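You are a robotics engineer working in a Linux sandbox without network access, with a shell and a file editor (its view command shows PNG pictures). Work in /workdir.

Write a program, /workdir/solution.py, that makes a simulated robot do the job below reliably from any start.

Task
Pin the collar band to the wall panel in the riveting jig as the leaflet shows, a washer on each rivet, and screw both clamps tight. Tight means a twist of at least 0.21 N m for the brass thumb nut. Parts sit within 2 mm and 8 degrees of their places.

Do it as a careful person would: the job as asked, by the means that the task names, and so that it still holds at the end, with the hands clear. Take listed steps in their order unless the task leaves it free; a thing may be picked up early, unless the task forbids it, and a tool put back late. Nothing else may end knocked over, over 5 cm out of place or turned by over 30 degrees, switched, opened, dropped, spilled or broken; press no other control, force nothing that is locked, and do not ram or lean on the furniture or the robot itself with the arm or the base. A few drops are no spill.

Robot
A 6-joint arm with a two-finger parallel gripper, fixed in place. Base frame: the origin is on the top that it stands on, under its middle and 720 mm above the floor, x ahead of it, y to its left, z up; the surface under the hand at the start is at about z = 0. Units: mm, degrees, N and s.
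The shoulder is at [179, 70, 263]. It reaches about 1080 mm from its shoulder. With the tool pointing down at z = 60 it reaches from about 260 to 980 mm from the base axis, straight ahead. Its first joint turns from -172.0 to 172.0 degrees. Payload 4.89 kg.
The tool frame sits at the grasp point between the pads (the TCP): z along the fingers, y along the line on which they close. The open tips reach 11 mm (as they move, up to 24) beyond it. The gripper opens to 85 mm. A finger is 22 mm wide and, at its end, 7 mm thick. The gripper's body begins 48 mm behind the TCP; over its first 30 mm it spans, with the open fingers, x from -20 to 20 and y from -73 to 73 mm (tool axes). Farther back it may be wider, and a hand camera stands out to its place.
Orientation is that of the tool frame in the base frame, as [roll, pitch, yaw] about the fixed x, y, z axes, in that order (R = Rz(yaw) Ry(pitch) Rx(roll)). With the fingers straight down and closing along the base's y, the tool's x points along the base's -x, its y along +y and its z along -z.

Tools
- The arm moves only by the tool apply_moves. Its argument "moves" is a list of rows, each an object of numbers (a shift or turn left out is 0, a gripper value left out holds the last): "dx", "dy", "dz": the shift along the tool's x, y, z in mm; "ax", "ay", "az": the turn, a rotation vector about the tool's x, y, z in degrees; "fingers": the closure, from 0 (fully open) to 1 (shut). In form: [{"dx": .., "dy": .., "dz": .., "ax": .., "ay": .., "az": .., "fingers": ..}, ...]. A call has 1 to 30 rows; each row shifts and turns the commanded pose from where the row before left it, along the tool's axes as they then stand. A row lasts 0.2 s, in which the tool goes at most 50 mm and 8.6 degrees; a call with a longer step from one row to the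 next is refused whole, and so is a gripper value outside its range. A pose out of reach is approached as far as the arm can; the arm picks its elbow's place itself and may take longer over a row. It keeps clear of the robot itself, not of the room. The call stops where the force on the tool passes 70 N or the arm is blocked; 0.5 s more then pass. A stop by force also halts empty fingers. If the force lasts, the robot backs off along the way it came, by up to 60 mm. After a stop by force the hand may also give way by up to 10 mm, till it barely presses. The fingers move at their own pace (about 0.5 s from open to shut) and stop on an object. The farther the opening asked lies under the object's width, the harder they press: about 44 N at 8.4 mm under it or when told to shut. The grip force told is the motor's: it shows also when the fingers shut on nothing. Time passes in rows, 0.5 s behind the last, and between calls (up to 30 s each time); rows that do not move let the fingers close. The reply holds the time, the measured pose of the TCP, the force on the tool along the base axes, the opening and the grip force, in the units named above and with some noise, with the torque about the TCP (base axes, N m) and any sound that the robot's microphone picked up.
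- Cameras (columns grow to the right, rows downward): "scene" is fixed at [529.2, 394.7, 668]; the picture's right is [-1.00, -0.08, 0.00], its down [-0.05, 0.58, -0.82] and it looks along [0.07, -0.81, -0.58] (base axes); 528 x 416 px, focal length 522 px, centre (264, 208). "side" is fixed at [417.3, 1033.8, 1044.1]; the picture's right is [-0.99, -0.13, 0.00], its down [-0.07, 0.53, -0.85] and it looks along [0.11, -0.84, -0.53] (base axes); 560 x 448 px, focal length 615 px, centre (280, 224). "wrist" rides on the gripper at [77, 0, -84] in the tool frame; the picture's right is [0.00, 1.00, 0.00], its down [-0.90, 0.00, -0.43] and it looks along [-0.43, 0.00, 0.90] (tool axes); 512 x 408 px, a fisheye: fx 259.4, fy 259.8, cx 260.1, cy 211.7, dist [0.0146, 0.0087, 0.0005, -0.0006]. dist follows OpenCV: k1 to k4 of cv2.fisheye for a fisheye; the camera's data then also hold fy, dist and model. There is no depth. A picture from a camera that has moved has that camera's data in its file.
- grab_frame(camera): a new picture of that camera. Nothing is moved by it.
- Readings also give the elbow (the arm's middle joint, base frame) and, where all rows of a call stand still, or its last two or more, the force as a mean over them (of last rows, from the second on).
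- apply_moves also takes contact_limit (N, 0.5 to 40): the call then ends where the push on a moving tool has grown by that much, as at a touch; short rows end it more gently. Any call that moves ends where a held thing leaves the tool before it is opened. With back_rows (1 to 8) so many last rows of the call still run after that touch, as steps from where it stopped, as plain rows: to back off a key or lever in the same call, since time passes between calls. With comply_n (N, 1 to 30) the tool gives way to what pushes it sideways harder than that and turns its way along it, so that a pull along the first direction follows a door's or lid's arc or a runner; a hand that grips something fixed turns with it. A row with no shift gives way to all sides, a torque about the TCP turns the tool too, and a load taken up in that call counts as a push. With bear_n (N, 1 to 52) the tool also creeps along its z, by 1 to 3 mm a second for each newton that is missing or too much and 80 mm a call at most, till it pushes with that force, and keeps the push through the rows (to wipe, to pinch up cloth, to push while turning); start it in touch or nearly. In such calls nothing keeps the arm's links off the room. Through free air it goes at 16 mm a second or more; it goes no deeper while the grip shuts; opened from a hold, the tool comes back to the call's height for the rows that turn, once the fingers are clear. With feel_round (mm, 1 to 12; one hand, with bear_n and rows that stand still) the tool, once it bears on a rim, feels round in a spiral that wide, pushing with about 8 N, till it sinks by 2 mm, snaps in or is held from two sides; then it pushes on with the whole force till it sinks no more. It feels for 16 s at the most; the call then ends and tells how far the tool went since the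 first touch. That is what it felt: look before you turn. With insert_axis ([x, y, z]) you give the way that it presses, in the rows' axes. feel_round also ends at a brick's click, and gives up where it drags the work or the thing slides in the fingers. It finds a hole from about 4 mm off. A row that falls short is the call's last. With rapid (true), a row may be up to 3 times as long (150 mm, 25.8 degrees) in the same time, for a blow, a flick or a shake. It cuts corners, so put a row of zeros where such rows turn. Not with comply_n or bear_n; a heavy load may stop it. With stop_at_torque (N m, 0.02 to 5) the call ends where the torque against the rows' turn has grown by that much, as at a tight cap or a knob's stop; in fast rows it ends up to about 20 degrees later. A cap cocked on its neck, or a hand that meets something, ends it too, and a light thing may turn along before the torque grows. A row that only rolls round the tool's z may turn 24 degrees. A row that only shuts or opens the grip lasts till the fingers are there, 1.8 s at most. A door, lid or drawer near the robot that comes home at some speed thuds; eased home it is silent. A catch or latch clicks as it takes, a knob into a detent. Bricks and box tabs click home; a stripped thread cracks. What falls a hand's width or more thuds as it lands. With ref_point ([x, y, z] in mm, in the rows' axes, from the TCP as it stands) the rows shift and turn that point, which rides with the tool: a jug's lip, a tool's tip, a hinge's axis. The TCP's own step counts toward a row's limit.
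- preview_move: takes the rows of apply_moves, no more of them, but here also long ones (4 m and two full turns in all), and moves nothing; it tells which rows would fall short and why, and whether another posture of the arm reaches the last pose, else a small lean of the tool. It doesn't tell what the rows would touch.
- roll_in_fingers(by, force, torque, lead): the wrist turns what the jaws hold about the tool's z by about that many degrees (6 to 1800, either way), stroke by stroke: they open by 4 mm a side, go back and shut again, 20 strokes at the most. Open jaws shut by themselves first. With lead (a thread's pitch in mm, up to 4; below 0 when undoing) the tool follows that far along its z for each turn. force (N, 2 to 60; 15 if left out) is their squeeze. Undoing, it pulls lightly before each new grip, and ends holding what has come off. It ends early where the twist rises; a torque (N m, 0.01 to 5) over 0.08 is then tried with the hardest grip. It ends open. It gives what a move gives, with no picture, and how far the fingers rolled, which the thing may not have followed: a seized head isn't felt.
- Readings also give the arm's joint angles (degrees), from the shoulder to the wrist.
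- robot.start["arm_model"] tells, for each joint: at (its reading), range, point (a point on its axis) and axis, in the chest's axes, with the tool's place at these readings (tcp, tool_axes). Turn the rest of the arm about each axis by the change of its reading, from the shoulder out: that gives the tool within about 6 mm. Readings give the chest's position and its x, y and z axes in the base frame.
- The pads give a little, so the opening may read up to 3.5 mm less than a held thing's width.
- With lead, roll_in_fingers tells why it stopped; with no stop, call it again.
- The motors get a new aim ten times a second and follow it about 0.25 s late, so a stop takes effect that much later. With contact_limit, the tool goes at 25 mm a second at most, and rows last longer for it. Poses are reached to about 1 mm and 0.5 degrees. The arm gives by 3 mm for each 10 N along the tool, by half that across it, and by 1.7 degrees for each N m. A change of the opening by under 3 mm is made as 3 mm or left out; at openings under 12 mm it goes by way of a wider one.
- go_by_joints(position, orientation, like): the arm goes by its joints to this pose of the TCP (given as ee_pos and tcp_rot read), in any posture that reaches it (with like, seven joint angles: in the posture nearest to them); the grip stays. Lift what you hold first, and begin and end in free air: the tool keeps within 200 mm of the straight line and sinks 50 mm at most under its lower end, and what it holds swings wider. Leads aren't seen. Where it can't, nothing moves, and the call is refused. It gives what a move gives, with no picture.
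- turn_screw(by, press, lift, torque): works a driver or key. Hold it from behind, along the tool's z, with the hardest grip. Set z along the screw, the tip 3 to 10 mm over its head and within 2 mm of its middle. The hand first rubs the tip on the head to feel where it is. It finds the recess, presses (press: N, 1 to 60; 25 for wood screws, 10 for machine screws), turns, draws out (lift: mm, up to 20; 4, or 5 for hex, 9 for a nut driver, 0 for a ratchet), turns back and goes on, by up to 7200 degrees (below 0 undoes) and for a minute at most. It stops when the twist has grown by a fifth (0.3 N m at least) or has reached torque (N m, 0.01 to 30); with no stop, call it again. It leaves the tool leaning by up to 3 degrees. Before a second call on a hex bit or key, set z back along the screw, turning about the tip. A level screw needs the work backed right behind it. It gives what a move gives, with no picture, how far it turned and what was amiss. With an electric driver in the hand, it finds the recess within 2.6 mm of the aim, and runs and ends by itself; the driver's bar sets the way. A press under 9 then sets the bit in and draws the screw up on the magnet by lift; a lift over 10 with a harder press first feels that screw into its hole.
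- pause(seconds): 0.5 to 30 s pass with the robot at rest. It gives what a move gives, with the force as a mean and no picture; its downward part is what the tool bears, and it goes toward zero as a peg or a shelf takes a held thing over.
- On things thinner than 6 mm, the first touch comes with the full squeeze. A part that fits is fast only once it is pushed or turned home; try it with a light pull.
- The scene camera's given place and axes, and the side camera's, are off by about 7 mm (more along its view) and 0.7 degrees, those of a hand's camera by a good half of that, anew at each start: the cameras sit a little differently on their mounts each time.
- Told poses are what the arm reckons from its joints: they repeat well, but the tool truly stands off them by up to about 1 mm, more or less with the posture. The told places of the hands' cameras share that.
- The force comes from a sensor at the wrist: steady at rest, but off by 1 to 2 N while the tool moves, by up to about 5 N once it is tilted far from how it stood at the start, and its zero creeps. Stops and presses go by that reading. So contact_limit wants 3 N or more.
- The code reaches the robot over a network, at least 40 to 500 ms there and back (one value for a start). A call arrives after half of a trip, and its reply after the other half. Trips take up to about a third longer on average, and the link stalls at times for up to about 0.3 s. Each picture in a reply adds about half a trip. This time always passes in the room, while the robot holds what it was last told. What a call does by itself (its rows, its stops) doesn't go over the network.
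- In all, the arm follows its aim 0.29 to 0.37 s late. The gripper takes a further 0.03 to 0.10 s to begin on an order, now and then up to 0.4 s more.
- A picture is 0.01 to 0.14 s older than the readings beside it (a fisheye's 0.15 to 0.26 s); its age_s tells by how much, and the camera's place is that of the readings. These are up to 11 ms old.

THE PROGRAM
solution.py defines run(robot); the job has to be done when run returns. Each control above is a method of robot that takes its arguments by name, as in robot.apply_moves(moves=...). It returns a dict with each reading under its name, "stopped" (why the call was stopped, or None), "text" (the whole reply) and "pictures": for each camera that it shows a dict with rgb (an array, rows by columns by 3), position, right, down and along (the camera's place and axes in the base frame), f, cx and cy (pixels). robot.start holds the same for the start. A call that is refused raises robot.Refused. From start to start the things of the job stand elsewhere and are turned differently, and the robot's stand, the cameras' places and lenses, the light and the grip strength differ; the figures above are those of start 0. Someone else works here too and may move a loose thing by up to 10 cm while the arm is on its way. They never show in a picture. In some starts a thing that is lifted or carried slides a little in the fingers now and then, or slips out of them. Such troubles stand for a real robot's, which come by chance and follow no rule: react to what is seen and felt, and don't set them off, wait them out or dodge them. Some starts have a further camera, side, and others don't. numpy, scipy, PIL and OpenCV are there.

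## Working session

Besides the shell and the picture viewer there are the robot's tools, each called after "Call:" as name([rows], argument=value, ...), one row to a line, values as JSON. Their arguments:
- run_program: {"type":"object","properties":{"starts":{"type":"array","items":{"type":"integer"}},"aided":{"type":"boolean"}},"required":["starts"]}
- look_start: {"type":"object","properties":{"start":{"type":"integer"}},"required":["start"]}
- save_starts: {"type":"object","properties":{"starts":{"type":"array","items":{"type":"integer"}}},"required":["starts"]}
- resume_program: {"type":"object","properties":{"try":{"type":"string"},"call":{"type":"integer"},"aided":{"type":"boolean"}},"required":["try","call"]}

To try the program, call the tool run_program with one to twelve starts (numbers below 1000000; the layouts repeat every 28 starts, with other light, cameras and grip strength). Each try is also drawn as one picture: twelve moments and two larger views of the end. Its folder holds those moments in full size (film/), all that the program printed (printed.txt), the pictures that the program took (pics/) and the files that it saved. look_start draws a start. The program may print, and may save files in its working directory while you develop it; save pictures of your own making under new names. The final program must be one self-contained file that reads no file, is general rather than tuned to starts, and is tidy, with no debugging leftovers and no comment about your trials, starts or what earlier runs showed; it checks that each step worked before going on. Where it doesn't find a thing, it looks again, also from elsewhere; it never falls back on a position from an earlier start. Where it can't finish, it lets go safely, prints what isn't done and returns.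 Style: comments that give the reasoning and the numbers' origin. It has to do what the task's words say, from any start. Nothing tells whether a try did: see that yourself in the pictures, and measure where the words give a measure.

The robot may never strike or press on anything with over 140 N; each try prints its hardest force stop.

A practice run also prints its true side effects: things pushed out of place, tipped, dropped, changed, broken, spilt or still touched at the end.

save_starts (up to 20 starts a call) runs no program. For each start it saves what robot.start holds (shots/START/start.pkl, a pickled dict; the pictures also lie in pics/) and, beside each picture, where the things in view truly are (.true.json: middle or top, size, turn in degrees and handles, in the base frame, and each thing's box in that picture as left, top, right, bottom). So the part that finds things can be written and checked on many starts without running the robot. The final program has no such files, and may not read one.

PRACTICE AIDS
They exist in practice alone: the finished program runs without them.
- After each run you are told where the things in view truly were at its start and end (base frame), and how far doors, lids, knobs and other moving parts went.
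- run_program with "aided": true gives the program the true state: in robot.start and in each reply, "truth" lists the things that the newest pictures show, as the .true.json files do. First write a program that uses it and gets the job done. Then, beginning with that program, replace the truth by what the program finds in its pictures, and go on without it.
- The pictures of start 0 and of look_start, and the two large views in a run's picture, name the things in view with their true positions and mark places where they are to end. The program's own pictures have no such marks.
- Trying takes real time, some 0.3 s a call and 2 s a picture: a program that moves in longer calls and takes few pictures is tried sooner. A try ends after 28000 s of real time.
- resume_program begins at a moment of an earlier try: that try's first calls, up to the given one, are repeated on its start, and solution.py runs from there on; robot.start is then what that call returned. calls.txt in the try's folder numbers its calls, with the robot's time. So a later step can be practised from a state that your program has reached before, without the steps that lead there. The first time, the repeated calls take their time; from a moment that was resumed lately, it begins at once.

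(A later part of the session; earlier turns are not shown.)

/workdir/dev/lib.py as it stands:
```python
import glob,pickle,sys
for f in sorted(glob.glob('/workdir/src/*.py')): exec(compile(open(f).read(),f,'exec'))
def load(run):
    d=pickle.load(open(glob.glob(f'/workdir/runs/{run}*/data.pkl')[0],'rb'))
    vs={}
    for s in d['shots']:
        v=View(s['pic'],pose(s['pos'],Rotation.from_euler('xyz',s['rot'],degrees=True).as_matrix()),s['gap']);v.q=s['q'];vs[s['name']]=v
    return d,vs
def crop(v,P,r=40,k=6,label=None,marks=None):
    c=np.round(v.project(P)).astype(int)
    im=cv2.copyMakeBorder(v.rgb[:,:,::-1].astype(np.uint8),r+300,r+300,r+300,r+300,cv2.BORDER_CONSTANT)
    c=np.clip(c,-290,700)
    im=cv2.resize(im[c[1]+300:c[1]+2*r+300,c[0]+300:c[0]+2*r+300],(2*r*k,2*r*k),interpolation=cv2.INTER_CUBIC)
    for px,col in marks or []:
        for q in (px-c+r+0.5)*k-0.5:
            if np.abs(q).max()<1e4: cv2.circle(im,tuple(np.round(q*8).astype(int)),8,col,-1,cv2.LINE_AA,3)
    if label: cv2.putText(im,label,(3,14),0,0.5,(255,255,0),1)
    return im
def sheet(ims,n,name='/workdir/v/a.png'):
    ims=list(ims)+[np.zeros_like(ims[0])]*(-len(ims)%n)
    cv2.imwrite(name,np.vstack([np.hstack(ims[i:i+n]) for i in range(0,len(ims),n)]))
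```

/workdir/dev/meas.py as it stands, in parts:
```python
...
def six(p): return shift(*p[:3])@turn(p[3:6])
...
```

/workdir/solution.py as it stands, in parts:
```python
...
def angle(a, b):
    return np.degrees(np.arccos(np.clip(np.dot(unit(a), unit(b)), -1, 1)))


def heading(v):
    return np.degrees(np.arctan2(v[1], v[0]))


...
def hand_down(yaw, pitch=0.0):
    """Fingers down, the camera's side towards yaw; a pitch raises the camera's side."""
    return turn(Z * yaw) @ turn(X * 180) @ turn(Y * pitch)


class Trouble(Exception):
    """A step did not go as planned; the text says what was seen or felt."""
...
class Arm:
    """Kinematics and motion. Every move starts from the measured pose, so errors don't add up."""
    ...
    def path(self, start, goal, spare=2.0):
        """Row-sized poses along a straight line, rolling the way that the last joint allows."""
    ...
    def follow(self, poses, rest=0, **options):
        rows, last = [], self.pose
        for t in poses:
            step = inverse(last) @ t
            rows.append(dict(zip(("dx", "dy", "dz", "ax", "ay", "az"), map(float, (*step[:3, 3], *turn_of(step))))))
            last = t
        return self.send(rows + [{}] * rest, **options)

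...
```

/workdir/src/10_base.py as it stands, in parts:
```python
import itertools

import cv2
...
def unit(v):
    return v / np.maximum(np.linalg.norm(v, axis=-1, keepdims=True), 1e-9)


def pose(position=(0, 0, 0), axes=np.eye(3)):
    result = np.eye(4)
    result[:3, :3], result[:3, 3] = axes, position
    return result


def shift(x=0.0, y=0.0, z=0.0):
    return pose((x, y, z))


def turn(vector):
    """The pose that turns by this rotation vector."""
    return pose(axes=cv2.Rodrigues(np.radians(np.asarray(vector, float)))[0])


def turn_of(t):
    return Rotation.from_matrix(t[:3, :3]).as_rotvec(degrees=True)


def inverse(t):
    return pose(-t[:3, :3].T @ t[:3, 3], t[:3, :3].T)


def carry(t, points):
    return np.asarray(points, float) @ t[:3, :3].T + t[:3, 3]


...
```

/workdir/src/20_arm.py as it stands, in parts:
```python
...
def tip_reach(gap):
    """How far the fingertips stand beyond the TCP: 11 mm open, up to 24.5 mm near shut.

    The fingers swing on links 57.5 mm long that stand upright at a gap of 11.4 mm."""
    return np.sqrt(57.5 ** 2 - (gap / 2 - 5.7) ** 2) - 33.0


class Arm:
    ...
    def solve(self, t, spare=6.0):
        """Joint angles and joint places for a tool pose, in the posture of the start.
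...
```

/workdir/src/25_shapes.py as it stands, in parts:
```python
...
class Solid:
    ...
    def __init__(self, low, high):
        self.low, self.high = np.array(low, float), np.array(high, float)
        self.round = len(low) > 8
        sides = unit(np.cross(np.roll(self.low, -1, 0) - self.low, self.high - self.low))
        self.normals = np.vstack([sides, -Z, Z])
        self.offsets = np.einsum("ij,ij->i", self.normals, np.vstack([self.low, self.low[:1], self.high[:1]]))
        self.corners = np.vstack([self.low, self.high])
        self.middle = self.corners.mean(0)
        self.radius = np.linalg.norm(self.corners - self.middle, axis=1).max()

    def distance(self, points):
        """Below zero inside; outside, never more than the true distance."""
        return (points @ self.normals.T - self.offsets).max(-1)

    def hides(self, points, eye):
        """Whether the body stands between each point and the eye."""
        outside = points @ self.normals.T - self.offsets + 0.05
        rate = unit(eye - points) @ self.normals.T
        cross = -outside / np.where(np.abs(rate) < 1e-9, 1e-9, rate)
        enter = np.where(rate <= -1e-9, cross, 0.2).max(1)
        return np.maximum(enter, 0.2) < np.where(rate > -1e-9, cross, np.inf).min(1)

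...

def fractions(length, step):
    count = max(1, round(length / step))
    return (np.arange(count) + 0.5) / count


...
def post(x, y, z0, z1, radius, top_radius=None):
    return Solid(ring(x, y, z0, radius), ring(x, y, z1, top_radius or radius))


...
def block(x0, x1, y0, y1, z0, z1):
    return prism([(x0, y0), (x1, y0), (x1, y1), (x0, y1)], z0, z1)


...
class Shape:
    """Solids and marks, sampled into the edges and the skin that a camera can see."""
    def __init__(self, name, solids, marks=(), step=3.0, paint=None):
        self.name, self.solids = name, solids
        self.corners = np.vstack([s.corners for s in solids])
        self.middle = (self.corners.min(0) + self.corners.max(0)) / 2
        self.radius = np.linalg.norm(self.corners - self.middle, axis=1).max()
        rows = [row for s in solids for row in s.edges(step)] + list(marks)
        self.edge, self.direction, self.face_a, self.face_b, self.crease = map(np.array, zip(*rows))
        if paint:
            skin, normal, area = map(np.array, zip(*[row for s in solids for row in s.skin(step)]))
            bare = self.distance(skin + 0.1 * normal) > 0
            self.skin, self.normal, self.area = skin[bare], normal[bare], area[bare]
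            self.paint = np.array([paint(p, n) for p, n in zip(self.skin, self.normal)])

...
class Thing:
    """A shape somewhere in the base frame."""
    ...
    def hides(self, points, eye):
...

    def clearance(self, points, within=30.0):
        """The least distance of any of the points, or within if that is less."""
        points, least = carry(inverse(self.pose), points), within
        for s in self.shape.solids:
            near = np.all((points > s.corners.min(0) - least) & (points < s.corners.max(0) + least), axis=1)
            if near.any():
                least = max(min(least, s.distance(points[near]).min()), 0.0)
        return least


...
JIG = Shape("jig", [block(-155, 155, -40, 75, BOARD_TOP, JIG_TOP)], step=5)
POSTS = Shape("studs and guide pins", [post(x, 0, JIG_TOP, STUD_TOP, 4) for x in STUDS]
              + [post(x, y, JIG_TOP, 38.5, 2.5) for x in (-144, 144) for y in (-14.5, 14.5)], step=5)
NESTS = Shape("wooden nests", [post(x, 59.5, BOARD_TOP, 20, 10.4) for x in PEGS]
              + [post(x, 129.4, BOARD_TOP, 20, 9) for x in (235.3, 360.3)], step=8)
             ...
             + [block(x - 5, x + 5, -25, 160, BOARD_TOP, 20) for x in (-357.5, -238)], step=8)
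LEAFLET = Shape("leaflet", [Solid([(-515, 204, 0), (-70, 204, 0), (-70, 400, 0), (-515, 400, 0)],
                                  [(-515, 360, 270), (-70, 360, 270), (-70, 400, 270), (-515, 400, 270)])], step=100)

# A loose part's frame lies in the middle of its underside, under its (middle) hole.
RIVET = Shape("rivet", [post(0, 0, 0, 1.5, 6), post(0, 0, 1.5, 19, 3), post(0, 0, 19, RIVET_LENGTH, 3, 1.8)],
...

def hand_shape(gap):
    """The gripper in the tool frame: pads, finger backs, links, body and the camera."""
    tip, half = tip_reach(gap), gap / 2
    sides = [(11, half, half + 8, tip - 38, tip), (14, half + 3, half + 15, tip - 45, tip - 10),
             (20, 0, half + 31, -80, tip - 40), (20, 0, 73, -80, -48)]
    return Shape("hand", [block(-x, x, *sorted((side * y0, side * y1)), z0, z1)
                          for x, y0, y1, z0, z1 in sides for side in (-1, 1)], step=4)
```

View /workdir/v/a.png

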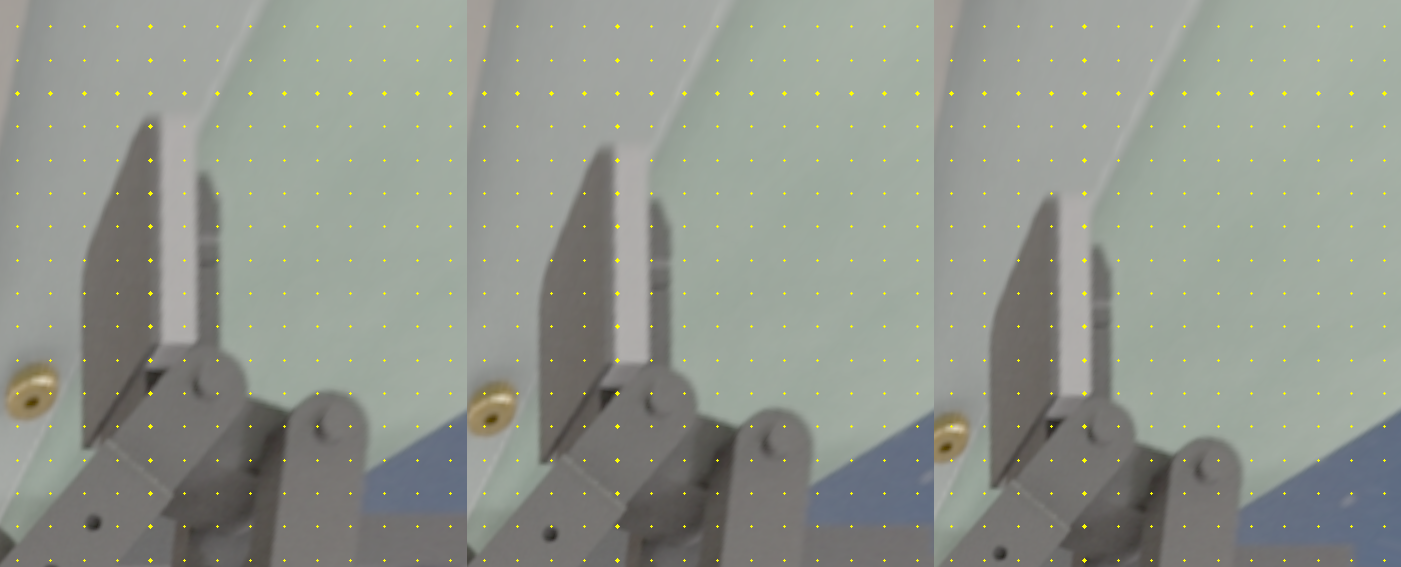

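```bash
cd /workdir && python3 - <<'E'
import re
p='src/10_base.py';s=open(p).read()
s=s.replace("import itertools\n","import functools\nimport itertools\n")
s=s.replace('''def inverse(t):''','''def nudge(six):
    """The pose given by a shift and a rotation vector."""
    return shift(*six[:3]) @ turn(six[3:])


def inverse(t):''')
open(p,'w').write(s)

p='src/25_shapes.py';s=open(p).read()
a=s.index('def hand_shape(gap):')
s=s[:a]+'''@functools.lru_cache(maxsize=None)
def hand_shape(gap):
    """The hand in the tool frame. All behind the fingers is drawn about 5 mm too large."""
    tip, half = tip_reach(gap), gap / 2
    paired = [(11, half, half + 8, tip - 38, tip), (8, half, half + 13.5, tip - 40, tip - 10),   # pad, bracket
              (14, half, half + 14, tip - 52, tip - 37), (20, 0, half + 33, -80, tip - 44),      # knuckle, links
              (20, 0, 73, -80, -48)]
    solids = [block(-x, x, *sorted((side * y0, side * y1)), z0, z1) for x, y0, y1, z0, z1 in paired for side in (-1, 1)]
    return Shape("hand", solids + [post(0, 0, -200, -74, 45), block(-67, -38, -25, 25, -135, -70),   # body, side box
                                   block(38, 106, -25, 25, -135, -74)], step=5)                      # camera
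'''
s=s.replace('''LEAFLET = Shape(''','''WALL = Shape("wall", [block(-900, 900, 400, 500, 0, 1200)], step=2000)
LEAFLET = Shape(''')
s=s.replace('''# A loose part's frame''','''# The robot's own stand, in the base frame: plate, column and camera mast.
STAND = Shape("stand", [block(-130, 157, -217, 142, 0, 103), post(60, 0, 100, 330, 80), post(-90, -172, 100, 1200, 45)],
              step=100)

# A loose part's frame''')
s=s.replace('''    def clearance(self, points, within=30.0):
        """The least distance of any of the points, or within if that is less."""
        points, least = carry(inverse(self.pose), points), within
        for s in self.shape.solids:
            near = np.all((points > s.corners.min(0) - least) & (points < s.corners.max(0) + least), axis=1)
            if near.any():
                least = max(min(least, s.distance(points[near]).min()), 0.0)
        return least
''','''    def clearance(self, points, within):
        """The least distance of any of the points, or within if that is less."""
        points = carry(inverse(self.pose), points)
        points = points[inside(points, self.shape.box, within)]
        for s in self.shape.solids:
            near = inside(points, s.box, within)
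            if near.any():
                within = max(min(within, s.distance(points[near]).min()), 0.0)
        return within

    def gap_to(self, other, within):
        """The same between two things: where convex bodies meet, an edge of one enters the other."""
        if self.shape.radius < other.shape.radius:
            return other.gap_to(self, within)
        if not inside(carry(inverse(self.pose), other.middle), self.shape.box, other.shape.radius + within):
            return within
        within = self.clearance(carry(other.pose, other.shape.edge), within)
        return other.clearance(carry(self.pose, self.shape.edge), within)
''')
s=s.replace('''        self.radius = np.linalg.norm(self.corners - self.middle, axis=1).max()

    def distance(self, points):
        """Below''','''        self.radius = np.linalg.norm(self.corners - self.middle, axis=1).max()
        self.box = self.corners.min(0), self.corners.max(0)

    def distance(self, points):
        """Below''')
s=s.replace('''        self.middle = (self.corners.min(0) + self.corners.max(0)) / 2
''','''        self.box = self.corners.min(0), self.corners.max(0)
        self.middle = np.mean(self.box, axis=0)
''')
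s=s.replace('''def fractions(''','''def inside(points, box, margin):
    return np.all((points > box[0] - margin) & (points < box[1] + margin), axis=-1)


def fractions(''')
open(p,'w').write(s)

p='src/30_view.py';s=open(p).read()
s=s.replace('''            self.open *= 1 - self.cover([Thing(hand_shape(gap), hand)], 14)
''','''            self.open *= 1 - self.cover([Thing(hand_shape(round(gap)), hand)], 14)
''')
open(p,'w').write(s)
E
cat > src/35_fit.py <<'E'


# ---------------------------------------------------------------------------
# Fitting shapes to the edges in pictures
# ---------------------------------------------------------------------------

def visible_edges(thing, view, others):
    """The indices of those edge points of a thing that the view should show."""
    shape, eye = thing.shape, view.camera[:3, 3]
    rays = carry(inverse(thing.pose), eye) - shape.edge
    front_a, front_b = np.sum(rays * shape.face_a, 1) > 0, np.sum(rays * shape.face_b, 1) > 0
    chosen = np.flatnonzero((front_a != front_b) | (front_a & shape.crease))
    chosen = chosen[sample(view.open, view.project(carry(thing.pose, shape.edge[chosen]))) > 0.99]
    for other in (thing, *others):
        if len(chosen):
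            chosen = chosen[~other.hides(carry(thing.pose, shape.edge[chosen]), eye)]
    return chosen


def find_edges(view, points, directions, reach):
    """For each point of a line, the picture's edge up to reach pixels across it: place, normal, strength."""
    pixels = view.project(points)
    along = unit(view.project(points + 0.1 * directions) - pixels)
    across = along[:, ::-1] * (1, -1)
    steps = np.arange(-reach - 1, reach + 1.01, 0.5)
    strips = (pixels[:, None, None] + steps[:, None, None] * across[:, None, None]
              + np.array([-1, 0, 1.0])[:, None] * along[:, None, None])
    profile = sample(view.light, strips).mean(2)
    slope = np.linalg.norm(profile[:, 2:] - profile[:, :-2], axis=-1) / np.linalg.norm(profile.mean(1, keepdims=True), axis=-1)
    slope = ndimage.gaussian_filter1d(slope, 1, axis=1, mode="nearest")
    before, here, after, steps = slope[:, :-2], slope[:, 1:-1], slope[:, 2:], steps[2:-2]
    peaks = here * (here >= np.maximum(before, after)) * np.exp(-(steps / reach) ** 2)
    best = np.arange(len(points)), peaks.argmax(1)
    fraction = (before - after)[best] / np.minimum((before - 2 * here + after)[best], -1e-9)
    offset = steps[best[1]] + 0.25 * np.clip(fraction, -1, 1)
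    return pixels + offset[:, None] * across, across, peaks[best]


def fit_edges(arrange, slack, reaches):
    """Adjusts some numbers, zero give or take slack, till the shapes' edges lie on the pictures'.

    arrange(numbers) lists (thing, view, camera pose, what may hide the thing). Returns the numbers
    and, for each entry of that list, the share of its edge points that an edge bears out."""
    slack = np.asarray(slack, float)
    free, numbers = np.flatnonzero(slack), np.zeros(len(slack))
    for reach in reaches:
        matches = []
        for thing, view, camera, others in arrange(numbers):
            view.camera = camera
            chosen = visible_edges(thing, view, others)
            points = thing.shape.edge[chosen]
            matches.append((points, *find_edges(view, carry(thing.pose, points),
                                                thing.shape.direction[chosen] @ thing.pose[:3, :3].T, reach)))

        def misses(trial):
            return [np.sum((view.project(carry(thing.pose, points), camera) - pixels) * across, 1)
                    for (thing, view, camera, _), (points, pixels, across, _) in zip(arrange(trial), matches)]

        # Steps of a few per cent in brightness are grain. Neighbouring points err alike, so
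        # each counts as good to half a pixel only.
        trust = np.concatenate([np.clip(m[3] / 0.04 - 0.5, 0, 1) for m in matches]) / 0.5 ** 2
        miss = np.concatenate(misses(numbers))
        rates = np.column_stack([(np.concatenate(misses(numbers + 0.01 * np.eye(len(slack))[i])) - miss) / 0.01 for i in free])
        step = np.zeros(len(free))
        for scale in (reach, reach / 2, reach / 3, reach / 3):
            weighted = rates.T * trust / (1 + ((miss + rates @ step) / scale) ** 2) ** 2
            step = -np.linalg.solve(weighted @ rates + np.diag(slack[free] ** -2),
                                    weighted @ miss + numbers[free] / slack[free] ** 2)
        numbers[free] += step
    return numbers, [np.sum((np.abs(miss) < 0.8) & (m[3] > 0.03)) / max(len(miss), 8) for miss, m in zip(misses(numbers), matches)]


def fit_thing(thing, views, others, slack, reaches=(4, 3, 2, 2, 1.5)):
    """The thing moved onto its edges, and how well they fit. slack is along and about its own axes."""
    centre = shift(*thing.shape.middle)

    def moved(numbers):
        return Thing(thing.shape, thing.pose @ centre @ nudge(numbers) @ inverse(centre))

    numbers, shares = fit_edges(lambda n: [(moved(n), v, v.camera, others) for v in views], slack, reaches)
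    return moved(numbers), np.mean(shares)
E
cat > src/30_view.py <<'E'


# ---------------------------------------------------------------------------
# Pictures
# ---------------------------------------------------------------------------

class View:
    """A picture with its camera: x to the right, y down, z along the view."""

    def __init__(self, picture, hand=None, gap=85.0, mount=np.eye(4)):
        self.rgb = picture["rgb"].astype(np.float32)
        self.light = (self.rgb / 255) ** 1.5 + 0.002   # on this scale a blurred edge stays where it is
        u, _, vt = np.linalg.svd(np.column_stack([picture[k] for k in ("right", "down", "along")]))
        self.told = pose(picture["position"], u @ vt)
        self.focal = np.array([picture["f"], picture.get("fy", picture["f"])])
        self.centre = np.array([picture["cx"], picture["cy"]])
        self.dist = np.array(picture["dist"]) if picture.get("model") == "fisheye" else None
        self.hand, self.gap = hand, gap
        self.mount(mount)

    def mount(self, error):
        """Sets the camera off its told place, and marks with 1 in open where it sees the room."""
        self.camera = self.told @ error
        self.open = np.zeros(self.rgb.shape[:2], np.float32)
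        self.open[4:-4, 4:-4] = 1
        if self.dist is not None:   # the fisheye's corners are black from 61 degrees on
            self.open[np.hypot(*(np.indices(self.open.shape)[::-1] - self.centre[:, None, None])) > 1.04 * self.focal[0]] = 0
        if self.hand is not None:
            fingers = hand_shape(round(self.gap)).solids[:10]
            self.open *= 1 - self.cover([carry(self.hand, s.corners) for s in fingers], 3 if error[:3, 3].any() else 14)

    def cover(self, bodies, margin):
        """A mask that is 1 on these bodies, given by their corners, and margin pixels round them."""
        mask = np.zeros(self.open.shape, np.uint8)
        for corners in bodies:
            cv2.fillConvexPoly(mask, cv2.convexHull(np.round(self.project(corners) * 8).astype(np.int32)), 1, shift=3)
        return cv2.dilate(mask, cv2.getStructuringElement(cv2.MORPH_ELLIPSE, (2 * margin + 1,) * 2))

    def project(self, points, camera=None):
        p = carry(inverse(self.camera if camera is None else camera), points)
        if self.dist is None:
            return p[..., :2] / np.maximum(p[..., 2:], 1e-3) * self.focal + self.centre
        r = np.hypot(p[..., 0], p[..., 1]) + 1e-9
        theta = np.arctan2(r, p[..., 2])
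        spread = theta * np.polyval([*self.dist[::-1], 1], np.minimum(theta, 1.6) ** 2)
        return p[..., :2] * (spread / r)[..., None] * self.focal + self.centre

    def ray(self, pixel):
        p = (np.asarray(pixel, float) - self.centre) / self.focal
        if self.dist is None:
            return unit(np.append(p, 1)) @ self.camera[:3, :3].T
        theta = spread = np.linalg.norm(p)
        for _ in range(6):
            theta = spread / np.polyval([*self.dist[::-1], 1], theta ** 2)
        return np.append(unit(p) * np.sin(theta), np.cos(theta)) @ self.camera[:3, :3].T


def sample(image, pixels):
    """Bilinear values of an image at an array of pixel positions."""
    flat = pixels.reshape(-1, 2).astype(np.float32)
    padded = np.resize(flat, (len(flat) // 1024 + 1, 1024, 2))   # remap takes 32767 a side at most
    values = cv2.remap(image, padded, None, cv2.INTER_LINEAR, borderMode=cv2.BORDER_REPLICATE)
    return values.reshape(-1, *image.shape[2:])[:len(flat)].reshape(pixels.shape[:-1] + image.shape[2:])
E
cat > tmp.py <<'E'
exec(open('dev/meas.py').read())
import time
d,vs=load('008')
x=pickle.load(open('dev/cal008.pkl','rb'))
B0=d['B']@shift(x[6],x[7])@turn(Z*x[8])
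for names in (['jig-90','jig0','jig90','jig180'],['jigp-90','jigp0','jigp90','jigp180'],['jig-90','jigp0','jig90','jigp180'],['jig-90','jig90','jigp180']):
  views=[vs[n] for n in names]
  for off in ((0,0,0),(6,-5,1.5),(-8,8,-2)):
    B=B0@shift(*off[:2])@turn(Z*off[2])
    for v in views: v.mount(np.eye(4))
    t=time.time()
    def arrange(n):
        b=B@nudge(n[:6]);things=[Thing(s,b) for s in (JIG,POSTS,NESTS)]
        return [(th,v,shift(*n[12+3*i:15+3*i])@v.told@nudge(n[6:12]),[o for o in things if o is not th]) for i,v in enumerate(views) for th in things[:1]]
    n,sh=fit_edges(arrange,[10,10,.01,0,0,3,4,4,6,.5,.5,.5]+[.3]*3*len(views),(16,12,8,5,3,2,1.5))
    b=inverse(B0)@B@nudge(n[:6])
    print(np.round(b[:3,3],2),np.round(turn_of(b)[2],2),np.round(n[6:12],2),np.round(sh,2),round(time.time()-t,2))
print(x[:6])
E
python3 tmp.py
```

```text
[-0.3   0.03 -0.  ] -0.14 [-0.32  2.46 -7.31 -0.06 -0.16 -0.06] [0.79 1.   0.98 1.  ] 0.12
[-0.3   0.04 -0.  ] -0.1 [-0.37  2.46 -7.31 -0.06 -0.14 -0.09] [0.79 1.   0.98 1.  ] 0.11
[-0.31  0.03 -0.  ] -0.19 [-0.25  2.46 -7.31 -0.06 -0.18 -0.01] [0.79 1.   0.98 1.  ] 0.11
[-0.53 -0.1  -0.  ] -0.07 [-0.66  1.92 -7.37 -0.23 -0.13 -0.07] [0.53 0.77 0.8  1.  ] 0.12
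[-0.52 -0.09 -0.  ] -0.03 [-0.75  1.92 -7.37 -0.23 -0.1  -0.09] [0.53 0.77 0.8  1.  ] 0.12
[-8.24  3.94 -0.  ] 0.21 [ 0.94  1.43 -4.56  0.57 -0.73 -0.67] [0.35 0.41 0.28 0.42] 0.12
[-0.59 -0.13 -0.  ] -0.28 [-0.26  2.   -7.35 -0.2  -0.22  0.11] [0.78 0.79 0.98 1.  ] 0.11
[-0.58 -0.13 -0.  ] -0.26 [-0.28  2.   -7.35 -0.2  -0.21  0.09] [0.78 0.79 0.98 1.  ] 0.11
[-0.59 -0.13 -0.  ] -0.3 [-0.22  2.   -7.35 -0.2  -0.23  0.13] [0.78 0.79 0.98 1.  ] 0.11
[-0.44 -0.1  -0.  ] -0.05 [-0.3   1.72 -7.41 -0.3  -0.17 -0.11] [0.78 0.98 1.  ] 0.09
[-0.43 -0.1  -0.  ] -0.03 [-0.34  1.72 -7.41 -0.3  -0.16 -0.13] [0.78 0.98 1.  ] 0.09
[-0.44 -0.1  -0.  ] -0.07 [-0.26  1.72 -7.4  -0.3  -0.18 -0.09] [0.78 0.98 1.  ] 0.09
[-0.39720258  2.24887857 -7.23184405 -0.15303906 -0.12638271 -0.18178134]
```

```bash
cd /workdir && cat > src/50_cell.py <<'E'


# ---------------------------------------------------------------------------
# The cell: what is where, and how to move and look without touching it
# ---------------------------------------------------------------------------

def rows_between(a, b):
    """About how many rows it takes from one pose to another."""
    return max(np.linalg.norm(b[:3, 3] - a[:3, 3]) / Arm.ROW_MM, np.linalg.norm(turn_of(inverse(a) @ b)) / Arm.ROW_DEG)


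def raised(t, height):
    return shift(z=height) @ t


class Cell:
    def __init__(self, robot):
        self.robot, self.arm = robot, Arm(robot)
        self.mount = np.eye(4)   # the hand camera's true place in its told frame
        self.board = None
        self.fixtures, self.loose, self.seated = [], [], []
        self.load = None         # the part in the fingers, in the tool frame
        wrist = robot.start["pictures"]["wrist"]
        self.eye = carry(inverse(self.arm.pose), wrist["position"])

    def set_board(self, board):
        self.board = board
        self.fixtures = [Thing(s, board) for s in (BENCH, WALL, LEAFLET, BOARD, JIG, POSTS, NESTS, PINS)]
        self.fixtures.append(Thing(STAND, np.eye(4)))

    @property
    def things(self):
        return self.fixtures + self.seated + self.loose

    def room(self, t, gap, within, load=None, skip=None):
        """The clearance of the hand and its load at a pose; 0 if the arm can't stand there."""
        solved = self.arm.solve(t)
        if solved is None:
            return 0.0
        joints = np.vstack([solved[1], carry(t, (0, 0, -190))])
        links = np.vstack([np.linspace(a, b, 5) for a, b in zip(joints, joints[1:])])
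        if any(thing.clearance(links, 70) < 70 for thing in self.fixtures[:3]):   # the housings' radius is 60 mm
            return 0.0
        for mover in [Thing(hand_shape(round(gap)), t)] + ([Thing(load.shape, t @ load.pose)] if load else []):
            for thing in self.things:
                if thing is not skip and within > 0:
                    within = mover.gap_to(thing, within)
        return within

    def route(self, goal):
        """Legs of poses to the goal that keep clear of everything: direct, else over a higher way."""
        start, gap = self.arm.pose, self.arm.gap
        need = 0.7 * min(self.room(t, gap, 14, self.load) for t in (start, goal))
        over_jig = carry(self.board, (40, 0, 0))[:2]
        for height, detour in itertools.product((0, 90, 130, 200, 350), (False, True)):
            high = [raised(t, max(height - t[2, 3], 0)) for t in (start, goal)]
            if detour:
                high.insert(1, pose((*over_jig, max(height, 130)), hand_down(heading(goal[:3, 0]))[:3, :3]))
            stops = [start, *high, goal]
            legs = [self.arm.path(a, b) for a, b in zip(stops, stops[1:]) if not np.allclose(a, b)]
            if all(legs) and all(self.room(t, gap, need, self.load) >= need
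                                 for t in itertools.chain(*[halved([start] + sum(legs, []))[1:-1]])):
                return legs
        return None

    def travel(self, goal):
        legs = self.route(goal)
        if legs is None:
            raise Trouble("there is no free way for the hand")
        stopped = self.arm.follow([t for leg in legs for t in leg + leg[-1:]], rest=1)
        if stopped or np.linalg.norm(self.arm.pose[:3, 3] - goal[:3, 3]) > 4:
            raise Trouble(f"the hand did not arrive ({stopped or 'it fell short'})")

    def picture(self):
        return View(self.robot.grab_frame(camera="wrist")["pictures"]["wrist"], self.arm.pose, self.arm.gap, self.mount)

    def look_at(self, point, distance, unlike=(), yaws=range(0, 360, 15), sights=((20, 0), (12, 28), (12, -28), (-8, 0))):
        """A picture of the point from the nearest free place that differs from the earlier views.

        A sight is where the point lies for the camera: degrees towards the fingers and sideways."""
        start, options = self.arm.pose, []
        for yaw, pitch, (inward, sideways) in itertools.product(yaws, (0, -20, 20, 40), sights):
            sight = carry(turn(-Y * inward) @ turn(X * sideways), Z)
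            t = shift(*point) @ hand_down(yaw + heading(self.board[:3, 0]), pitch) @ shift(*-(self.eye + distance * sight))
            direction = t[:3, :3] @ sight
            apart = min([angle(direction, point - view.camera[:3, 3]) for view in unlike], default=90)
            options.append((rows_between(start, t) + max(35 - apart, 0) + max(angle(direction, -Z) - 35, 0)
                            + abs(pitch) / 10 + abs(inward - 20) / 20, t))
        for _, t in sorted(options, key=lambda option: option[0]):
            in_sight = not any(thing.hides(point[None], carry(t, self.eye))[0] for thing in self.fixtures[:5])
            if in_sight and self.room(t, self.arm.gap, 15, self.load) >= 15 and self.route(t):
                self.travel(t)
                return self.picture()
        return None

    def find_board(self):
        """Finds the board roughly in the first pictures, then exactly, along with the camera's error."""
        arm = self.arm
        first = [View(p, arm.pose if name == "wrist" else None, arm.gap)
                 for name, p in self.robot.start["pictures"].items() if name != "side"]
        self.set_board(search_board(first, (100, 0), 900, np.arange(0, 360, 3), 10))
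        jig = carry(self.board, (0, 17, JIG_TOP + 1))
        views = [self.look_at(jig, 380, sights=[(12, 0)], yaws=(90, 270))]
        for cell, reach, yaws in ((5, 90, np.arange(-8, 8.1, 1)), (2, 10, np.arange(-1, 1.1, 0.5))):
            self.set_board(search_board(views, self.board[:2, 3], reach, heading(self.board[:3, 0]) + yaws, cell))
        facing = heading(self.board[:3, :3].T @ arm.pose[:3, 0])
        onward = -1 if arm.state["joint angles"][6] > 0 else 1
        for k in range(3):
            views.append(self.look_at(carry(self.board, (0, 17, JIG_TOP + 1)), 210, sights=[(15, 0)], yaws=[facing - 90 * k * onward]))
        self.calibrate([v for v in views if v], (16, 12, 8, 5, 3, 2, 1.5))
        return views

    def calibrate(self, views, reaches):
        """Fits the board's place and the camera's mount. Each view may be off by the arm's 0.3 mm."""
        def arrange(n):
            things = [Thing(s, self.board @ nudge(n[:6])) for s in (JIG, POSTS, NESTS)]
            return [(things[0], view, shift(*own) @ view.told @ self.mount @ nudge(n[6:12]), things[1:])
                    for view, own in zip(views, n[12:].reshape(-1, 3))]

        numbers, shares = fit_edges(arrange, [10, 10, 0, 0, 0, 3, 4, 4, 6, 0.5, 0.5, 0.5] + [0.3] * 3 * len(views), reaches)
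        self.set_board(self.board @ nudge(numbers[:6]))
        self.mount = self.mount @ nudge(numbers[6:12])
        for view in views:
            view.mount(self.mount)
        return shares


def halved(poses):
    """The poses, with one half way between each two."""
    middles = [pose((a[:3, 3] + b[:3, 3]) / 2, a[:3, :3]) for a, b in zip(poses, poses[1:])]
    return [t for pair in zip(poses, middles) for t in pair] + poses[-1:]
E
cat > dev/collect2.py <<'E'


import pickle,time,traceback
def run(robot):
    t0=time.time()
    cell=Cell(robot);arm=cell.arm
    out=[];name=['cal']
    pic=cell.picture
    def picture():
        g=robot.grab_frame(camera='wrist');p=g['pictures']['wrist']
        out.append(dict(name=name[0],pic=p,hand=arm.pose,gap=arm.gap,q=arm.state['joint angles'],truth=g.get('truth')))
        return View(p,arm.pose,arm.gap,cell.mount)
    cell.picture=picture
    tr=robot.start['truth']
    try:
        views=cell.find_board()
        p=[t for t in tr if 'panel' in t['name']][0]
        B=shift(*p['centre'][:2])@turn(Z*p['yaw'])@shift(297,-107.7)
        e=inverse(B)@cell.board
        print('board',np.round(e[:3,3],1),np.round(turn_of(e)[2],2),'mount',np.round(cell.mount[:3,3],1),np.round(turn_of(cell.mount),2),np.round(cell.calibrate([v for v in views if v],(2,1.5)),2),arm.state['time'])
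        name[0]='survey'
        for x,y in((-300,100),(-280,-40),(-60,-50),(170,-50),(360,-50),(360,140),(170,140),(-60,140)):
            if not cell.look_at(carry(cell.board,(x,y,20)),250,sights=[(8,0)],yaws=(90,270)): print('no view',x,y)
        todo=[t for t in tr if 'washer' not in t['name'] and 'band' not in t['name']]+[t for t in tr if 'washer' in t['name']][2:3]
        while todo:
            t=min(todo,key=lambda t:np.linalg.norm(np.array(t['centre'])-arm.pose[:3,3]));todo.remove(t)
            name[0]=t['name'].split()[-1]+' %d %d'%tuple(t['centre'][:2]);c=np.array(t['centre'])
            big='panel' in t['name']
            if big: c=carry(cell.board,(-298,50,22))
            v=cell.look_at(c,220 if big else 165)
            if v: v=cell.look_at(c,220 if big else 150,[v])
            if not v: print('no view',name)
    except Exception: traceback.print_exc()
    pickle.dump(dict(board=cell.board,mount=cell.mount,truth=tr,shots=out),open('data.pkl','wb'))
    print('done',arm.state['time'],round(time.time()-t0),len(out))
E
cat src/*.py dev/collect2.py > solution.py
cat > dev/fake.py <<'E'
"""A kinematic stand-in for the robot, for catching plain errors before a run."""
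import pickle,json,numpy as np
from scipy.spatial.transform import Rotation
class Fake:
    class Refused(Exception): pass
    def __init__(s,n):
        s.start=pickle.load(open(f'/workdir/shots/{n}/start.pkl','rb'))
        tr=json.load(open(f'/workdir/shots/{n}/pics/000_scene.true.json'));s.start['truth']=tr if isinstance(tr,list) else tr['things']
        s.st=dict(s.start);s.T=np.eye(4);s.T[:3,3]=s.st['ee_pos'];s.T[:3,:3]=Rotation.from_euler('xyz',s.st['tcp_rot'],degrees=True).as_matrix();s.T0=s.T.copy()
    def apply_moves(s,moves,**k):
        for m in moves:
            d=np.eye(4);d[:3,3]=[m.get(a,0) for a in('dx','dy','dz')];r=[m.get(a,0) for a in('ax','ay','az')]
            assert np.linalg.norm(d[:3,3])<=50 and np.linalg.norm(r)<=8.6,m
            d[:3,:3]=Rotation.from_rotvec(r,degrees=True).as_matrix();s.T=s.T@d
            if 'fingers' in m: s.st['finger_gap']=85*(1-m['fingers'])
        s.st=dict(s.st,ee_pos=list(s.T[:3,3]),tcp_rot=list(Rotation.from_matrix(s.T[:3,:3]).as_euler('xyz',degrees=True)),time=s.st['time']+.2*len(moves)+.8)
        return s.st
    def grab_frame(s,camera):
        p=dict(s.start['pictures'][camera]);D=s.T@np.linalg.inv(s.T0)
        p['position']=D[:3,:3]@p['position']+D[:3,3]
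        for k in('right','down','along'):p[k]=D[:3,:3]@p[k]
        return dict(pictures={camera:p})
E
cat > tmp.py <<'E'
exec(open('solution.py').read())
exec(open('dev/fake.py').read())
import os;os.chdir('/tmp')
for n in (0,3,2,9,21):
    r=Fake(n)
    p=[t for t in r.start['truth'] if 'panel' in t['name']][0]
    B=shift(*p['centre'][:2])@turn(Z*p['yaw'])@shift(297,-107.7)
    search_board=lambda *a:B
    Cell.calibrate=lambda *a:[0]
    run(r)
E
python3 tmp.py
```

```text
board [0. 0. 0.] 0.0 mount [0. 0. 0.] [0. 0. 0.] [0] 11.600000000000003
no view -300 100
no view -280 -40
done 64.99999999999991 2 32
board [0. 0. 0.] 0.0 mount [0. 0. 0.] [0. 0. 0.] [0] 12.200000000000003
done 72.79999999999993 2 34
board [0. 0. 0.] 0.0 mount [0. 0. 0.] [0. 0. 0.] [0] 18.0
no view -300 100
no view -280 -40
done 70.79999999999993 2 32
board [0. 0. 0.] 0.0 mount [0. 0. 0.] [0. 0. 0.] [0] 12.000000000000002
done 76.59999999999994 2 34
board [0. 0. 0.] 0.0 mount [0. 0. 0.] [0. 0. 0.] [0] 12.800000000000002
no view -300 100
no view -280 -40
done 62.79999999999992 2 32
```

```bash
cd /workdir && sed -i 's/sights=\[(8,0)\],yaws=(90,270)): print/sights=[(8,0)],yaws=(90,270)) and not cell.look_at(carry(cell.board,(x,y,20)),250): print/' dev/collect2.py && cat src/*.py dev/collect2.py > solution.py && python3 tmp.py | grep -c "no view"
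```

```text
0
```

Call:
run_program(starts=[0,3,5,22], aided=true)

```text
start 0: the program ran to its end; ended at 80 s after 68 calls; force stops 0; side effects: none; picture: runs/009_start0/film.png
truly, at the start (base frame, mm): toothed wall panel middle [754.0, -743.0, 28.0], turned 135.0 degrees; lipped collar band middle [829.0, -667.0, 27.0], turned 135.0 degrees; flat-head rivet middle [509.0, -256.0, 23.0], turned 154.0 degrees; copper washer middle [470.0, -314.0, 25.0], turned 135.0 degrees; flat-head rivet middle [456.0, -593.0, 5.0], turned 166.0 degrees; copper washer middle [438.0, -282.0, 25.0], turned 135.0 degrees; flat-head rivet middle [634.0, -335.0, 23.0], turned -86.0 degrees; copper washer middle [405.0, -249.0, 25.0], turned 135.0 degrees; flat-head rivet middle [430.0, -517.0, 23.0], turned 1.0 degrees; copper washer middle [373.0, -217.0, 25.0], turned 135.0 degrees; flat-head rivet middle [491.0, -186.0, 23.0], turned 148.0 degrees; copper washer middle [340.0, -184.0, 25.0], turned 135.0 degrees; strap clamp middle [529.0, -226.0, 18.0], turned -34.0 degrees; strap clamp middle [416.0, -125.0, 18.0], turned -111.0 degrees; brass thumb nut middle [386.0, -385.0, 20.0], turned -38.0 degrees; brass thumb nut middle [584.0, -675.0, 20.0], turned 26.0 degrees
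truly, at the end (base frame, mm): toothed wall panel middle [754.0, -743.0, 28.0], turned 135.0 degrees; lipped collar band middle [829.0, -667.0, 27.0], turned 135.0 degrees; flat-head rivet middle [509.0, -256.0, 23.0], turned 154.0 degrees; copper washer middle [470.0, -314.0, 25.0], turned 135.0 degrees; flat-head rivet middle [456.0, -593.0, 5.0], turned 166.0 degrees; copper washer middle [438.0, -282.0, 25.0], turned 135.0 degrees; flat-head rivet middle [634.0, -335.0, 23.0], turned -86.0 degrees; copper washer middle [405.0, -249.0, 25.0], turned 135.0 degrees; flat-head rivet middle [430.0, -517.0, 23.0], turned 1.0 degrees; copper washer middle [373.0, -217.0, 25.0], turned 135.0 degrees; flat-head rivet middle [491.0, -186.0, 23.0], turned 148.0 degrees; copper washer middle [340.0, -184.0, 25.0], turned 135.0 degrees; strap clamp middle [529.0, -226.0, 18.0], turned -34.0 degrees; strap clamp middle [416.0, -125.0, 18.0], turned -111.0 degrees; brass thumb nut middle [386.0, -385.0, 20.0], turned -38.0 degrees; brass thumb nut middle [584.0, -675.0, 20.0], turned 26.0 degrees
board [2.8 0.3 0. ] 0.08 mount [-1.6  5.6 -3.1] [-0.42 -0.18 -0.05] [1.   0.96 0.98 0.98] 13.1
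done 80.0 123 34

start 3: the program ran to its end; ended at 20 s after 11 calls; force stops 0; side effects: none; picture: runs/009_start3/film.png
truly, at the start (base frame, mm): toothed wall panel middle [393.0, -142.0, 28.0], turned -90.0 degrees; lipped collar band middle [286.0, -142.0, 27.0], turned -90.0 degrees; flat-head rivet middle [252.0, -663.0, 23.0], turned 95.0 degrees; copper washer middle [290.0, -645.0, 25.0], turned -90.0 degrees; flat-head rivet middle [460.0, -507.0, 23.0], turned 146.0 degrees; copper washer middle [290.0, -691.0, 25.0], turned -90.0 degrees; flat-head rivet middle [343.0, -673.0, 23.0], turned 52.0 degrees; copper washer middle [290.0, -737.0, 25.0], turned -90.0 degrees; flat-head rivet middle [488.0, -727.0, 5.0], turned -128.0 degrees; copper washer middle [290.0, -783.0, 25.0], turned -90.0 degrees; flat-head rivet middle [197.0, -762.0, 23.0], turned -20.0 degrees; copper washer middle [290.0, -829.0, 25.0], turned -90.0 degrees; strap clamp middle [431.0, -810.0, 21.0], turned 76.0 degrees; strap clamp middle [349.0, -751.0, 23.0], turned -27.0 degrees; brass thumb nut middle [220.0, -164.0, 20.0], turned -127.0 degrees; brass thumb nut middle [411.0, -536.0, 20.0], turned -158.0 degrees
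truly, at the end (base frame, mm): toothed wall panel middle [393.0, -142.0, 28.0], turned -90.0 degrees; lipped collar band middle [286.0, -142.0, 27.0], turned -90.0 degrees; flat-head rivet middle [252.0, -663.0, 23.0], turned 95.0 degrees; copper washer middle [290.0, -645.0, 25.0], turned -90.0 degrees; flat-head rivet middle [460.0, -507.0, 23.0], turned 146.0 degrees; copper washer middle [290.0, -691.0, 25.0], turned -90.0 degrees; flat-head rivet middle [343.0, -673.0, 23.0], turned 52.0 degrees; copper washer middle [290.0, -737.0, 25.0], turned -90.0 degrees; flat-head rivet middle [488.0, -727.0, 5.0], turned -128.0 degrees; copper washer middle [290.0, -783.0, 25.0], turned -90.0 degrees; flat-head rivet middle [197.0, -762.0, 23.0], turned -20.0 degrees; copper washer middle [290.0, -829.0, 25.0], turned -90.0 degrees; strap clamp middle [431.0, -810.0, 21.0], turned 76.0 degrees; strap clamp middle [349.0, -751.0, 23.0], turned -27.0 degrees; brass thumb nut middle [220.0, -164.0, 20.0], turned -127.0 degrees; brass thumb nut middle [411.0, -536.0, 20.0], turned -158.0 degrees
board [ 0.1 -0.3  0. ] 0.48 mount [0.7 2.  0.4] [ 0.08 -0.07 -0.12] [1.   1.   1.   0.99] 14.2
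Traceback (most recent call last):
  File "solution.py", line 751, in run
    if not cell.look_at(carry(cell.board,(x,y,20)),250,sights=[(8,0)],yaws=(90,270)) and not cell.look_at(carry(cell.board,(x,y,20)),250): print('no view',x,y)
           ~~~~~~~~~~~~^^^^^^^^^^^^^^^^^^^^^^^^^^^^^^^^^^^^^^^^^^^^^^^^^^^^^^^^^^^^^
  File "solution.py", line 689, in look_at
    self.travel(t)
    ~~~~~~~~~~~^^^
  File "solution.py", line 669, in travel
    raise Trouble(f"the hand did not arrive ({stopped or 'it fell short'})")
<run_path>.Trouble: the hand did not arrive (stopped in row 3: the arm was blocked (upper arm on something outside); the commanded pose is now the measured one)
done 19.7 31 5

start 5: the program ran to its end; ended at 89 s after 68 calls; force stops 0; side effects: none; picture: runs/009_start5/film.png
truly, at the start (base frame, mm): toothed wall panel middle [1058.0, -143.0, 28.0], turned 180.0 degrees; lipped collar band middle [1058.0, -36.0, 27.0], turned 180.0 degrees; flat-head rivet middle [420.0, -135.0, 23.0], turned 68.0 degrees; copper washer middle [555.0, -40.0, 25.0], turned 180.0 degrees; flat-head rivet middle [498.0, -245.0, 5.0], turned -148.0 degrees; copper washer middle [509.0, -40.0, 25.0], turned 180.0 degrees; flat-head rivet middle [384.0, -11.0, 23.0], turned -14.0 degrees; copper washer middle [463.0, -40.0, 25.0], turned 180.0 degrees; flat-head rivet middle [508.0, -126.0, 23.0], turned -93.0 degrees; copper washer middle [417.0, -40.0, 25.0], turned 180.0 degrees; flat-head rivet middle [612.0, 57.0, 23.0], turned 105.0 degrees; copper washer middle [371.0, -40.0, 25.0], turned 180.0 degrees; strap clamp middle [526.0, 67.0, 18.0], turned -167.0 degrees; strap clamp middle [420.0, 44.0, 18.0], turned 105.0 degrees; brass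 thumb nut middle [561.0, -229.0, 12.0], turned 3.0 degrees; brass thumb nut middle [969.0, 25.0, 20.0], turned -100.0 degrees
truly, at the end (base frame, mm): toothed wall panel middle [1058.0, -143.0, 28.0], turned 180.0 degrees; lipped collar band middle [1058.0, -36.0, 27.0], turned 180.0 degrees; flat-head rivet middle [420.0, -135.0, 23.0], turned 68.0 degrees; copper washer middle [555.0, -40.0, 25.0], turned 180.0 degrees; flat-head rivet middle [498.0, -245.0, 5.0], turned -148.0 degrees; copper washer middle [509.0, -40.0, 25.0], turned 180.0 degrees; flat-head rivet middle [384.0, -11.0, 23.0], turned -14.0 degrees; copper washer middle [463.0, -40.0, 25.0], turned 180.0 degrees; flat-head rivet middle [508.0, -126.0, 23.0], turned -93.0 degrees; copper washer middle [417.0, -40.0, 25.0], turned 180.0 degrees; flat-head rivet middle [612.0, 57.0, 23.0], turned 105.0 degrees; copper washer middle [371.0, -40.0, 25.0], turned 180.0 degrees; strap clamp middle [526.0, 67.0, 18.0], turned -167.0 degrees; strap clamp middle [420.0, 44.0, 18.0], turned 105.0 degrees; brass thumb nut middle [561.0, -229.0, 12.0], turned 3.0 degrees; brass thumb nut middle [969.0, 25.0, 20.0], turned -100.0 degrees
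board [ 0.6 -0.4  0. ] 0.35 mount [ 2.   3.6 -2.7] [-0.42  0.69 -0.05] [0.94 1.   0.99 0.99] 15.2
done 88.6 128 34

start 22: the program ran to its end; ended at 19 s after 11 calls; force stops 0; side effects: none; picture: runs/009_start22/film.png
truly, at the start (base frame, mm): toothed wall panel middle [393.0, -142.0, 28.0], turned -90.0 degrees; lipped collar band middle [286.0, -142.0, 27.0], turned -90.0 degrees; flat-head rivet middle [186.0, -613.0, 23.0], turned -80.0 degrees; copper washer middle [290.0, -645.0, 25.0], turned -90.0 degrees; flat-head rivet middle [224.0, -440.0, 23.0], turned -149.0 degrees; copper washer middle [290.0, -691.0, 25.0], turned -90.0 degrees; flat-head rivet middle [209.0, -884.0, 5.0], turned 7.0 degrees; copper washer middle [290.0, -737.0, 25.0], turned -90.0 degrees; flat-head rivet middle [219.0, -807.0, 23.0], turned -16.0 degrees; copper washer middle [290.0, -783.0, 25.0], turned -90.0 degrees; flat-head rivet middle [196.0, -545.0, 23.0], turned -8.0 degrees; copper washer middle [290.0, -829.0, 25.0], turned -90.0 degrees; strap clamp middle [420.0, -765.0, 22.0], turned -107.0 degrees; strap clamp middle [440.0, -847.0, 18.0], turned -147.0 degrees; brass thumb nut middle [203.0, -244.0, 20.0], turned -37.0 degrees; brass thumb nut middle [462.0, -618.0, 20.0], turned -24.0 degrees
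truly, at the end (base frame, mm): toothed wall panel middle [393.0, -142.0, 28.0], turned -90.0 degrees; lipped collar band middle [286.0, -142.0, 27.0], turned -90.0 degrees; flat-head rivet middle [186.0, -613.0, 23.0], turned -80.0 degrees; copper washer middle [290.0, -645.0, 25.0], turned -90.0 degrees; flat-head rivet middle [224.0, -440.0, 23.0], turned -149.0 degrees; copper washer middle [290.0, -691.0, 25.0], turned -90.0 degrees; flat-head rivet middle [209.0, -884.0, 5.0], turned 7.0 degrees; copper washer middle [290.0, -737.0, 25.0], turned -90.0 degrees; flat-head rivet middle [219.0, -807.0, 23.0], turned -16.0 degrees; copper washer middle [290.0, -783.0, 25.0], turned -90.0 degrees; flat-head rivet middle [196.0, -545.0, 23.0], turned -8.0 degrees; copper washer middle [290.0, -829.0, 25.0], turned -90.0 degrees; strap clamp middle [420.0, -765.0, 22.0], turned -107.0 degrees; strap clamp middle [440.0, -847.0, 18.0], turned -147.0 degrees; brass thumb nut middle [203.0, -244.0, 20.0], turned -37.0 degrees; brass thumb nut middle [462.0, -618.0, 20.0], turned -24.0 degrees
board [1.4 0.4 0. ] 0.46 mount [-1.  -0.4  2.8] [0.03 0.29 0.02] [0.93 0.98 1.   0.96] 13.5
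Traceback (most recent call last):
  File "solution.py", line 751, in run
    if not cell.look_at(carry(cell.board,(x,y,20)),250,sights=[(8,0)],yaws=(90,270)) and not cell.look_at(carry(cell.board,(x,y,20)),250): print('no view',x,y)
           ~~~~~~~~~~~~^^^^^^^^^^^^^^^^^^^^^^^^^^^^^^^^^^^^^^^^^^^^^^^^^^^^^^^^^^^^^
  File "solution.py", line 689, in look_at
    self.travel(t)
    ~~~~~~~~~~~^^^
  File "solution.py", line 669, in travel
    raise Trouble(f"the hand did not arrive ({stopped or 'it fell short'})")
<run_path>.Trouble: the hand did not arrive (stopped in row 3: the arm was blocked (upper arm on something outside); the commanded pose is now the measured one)
done 18.8 29 5
```

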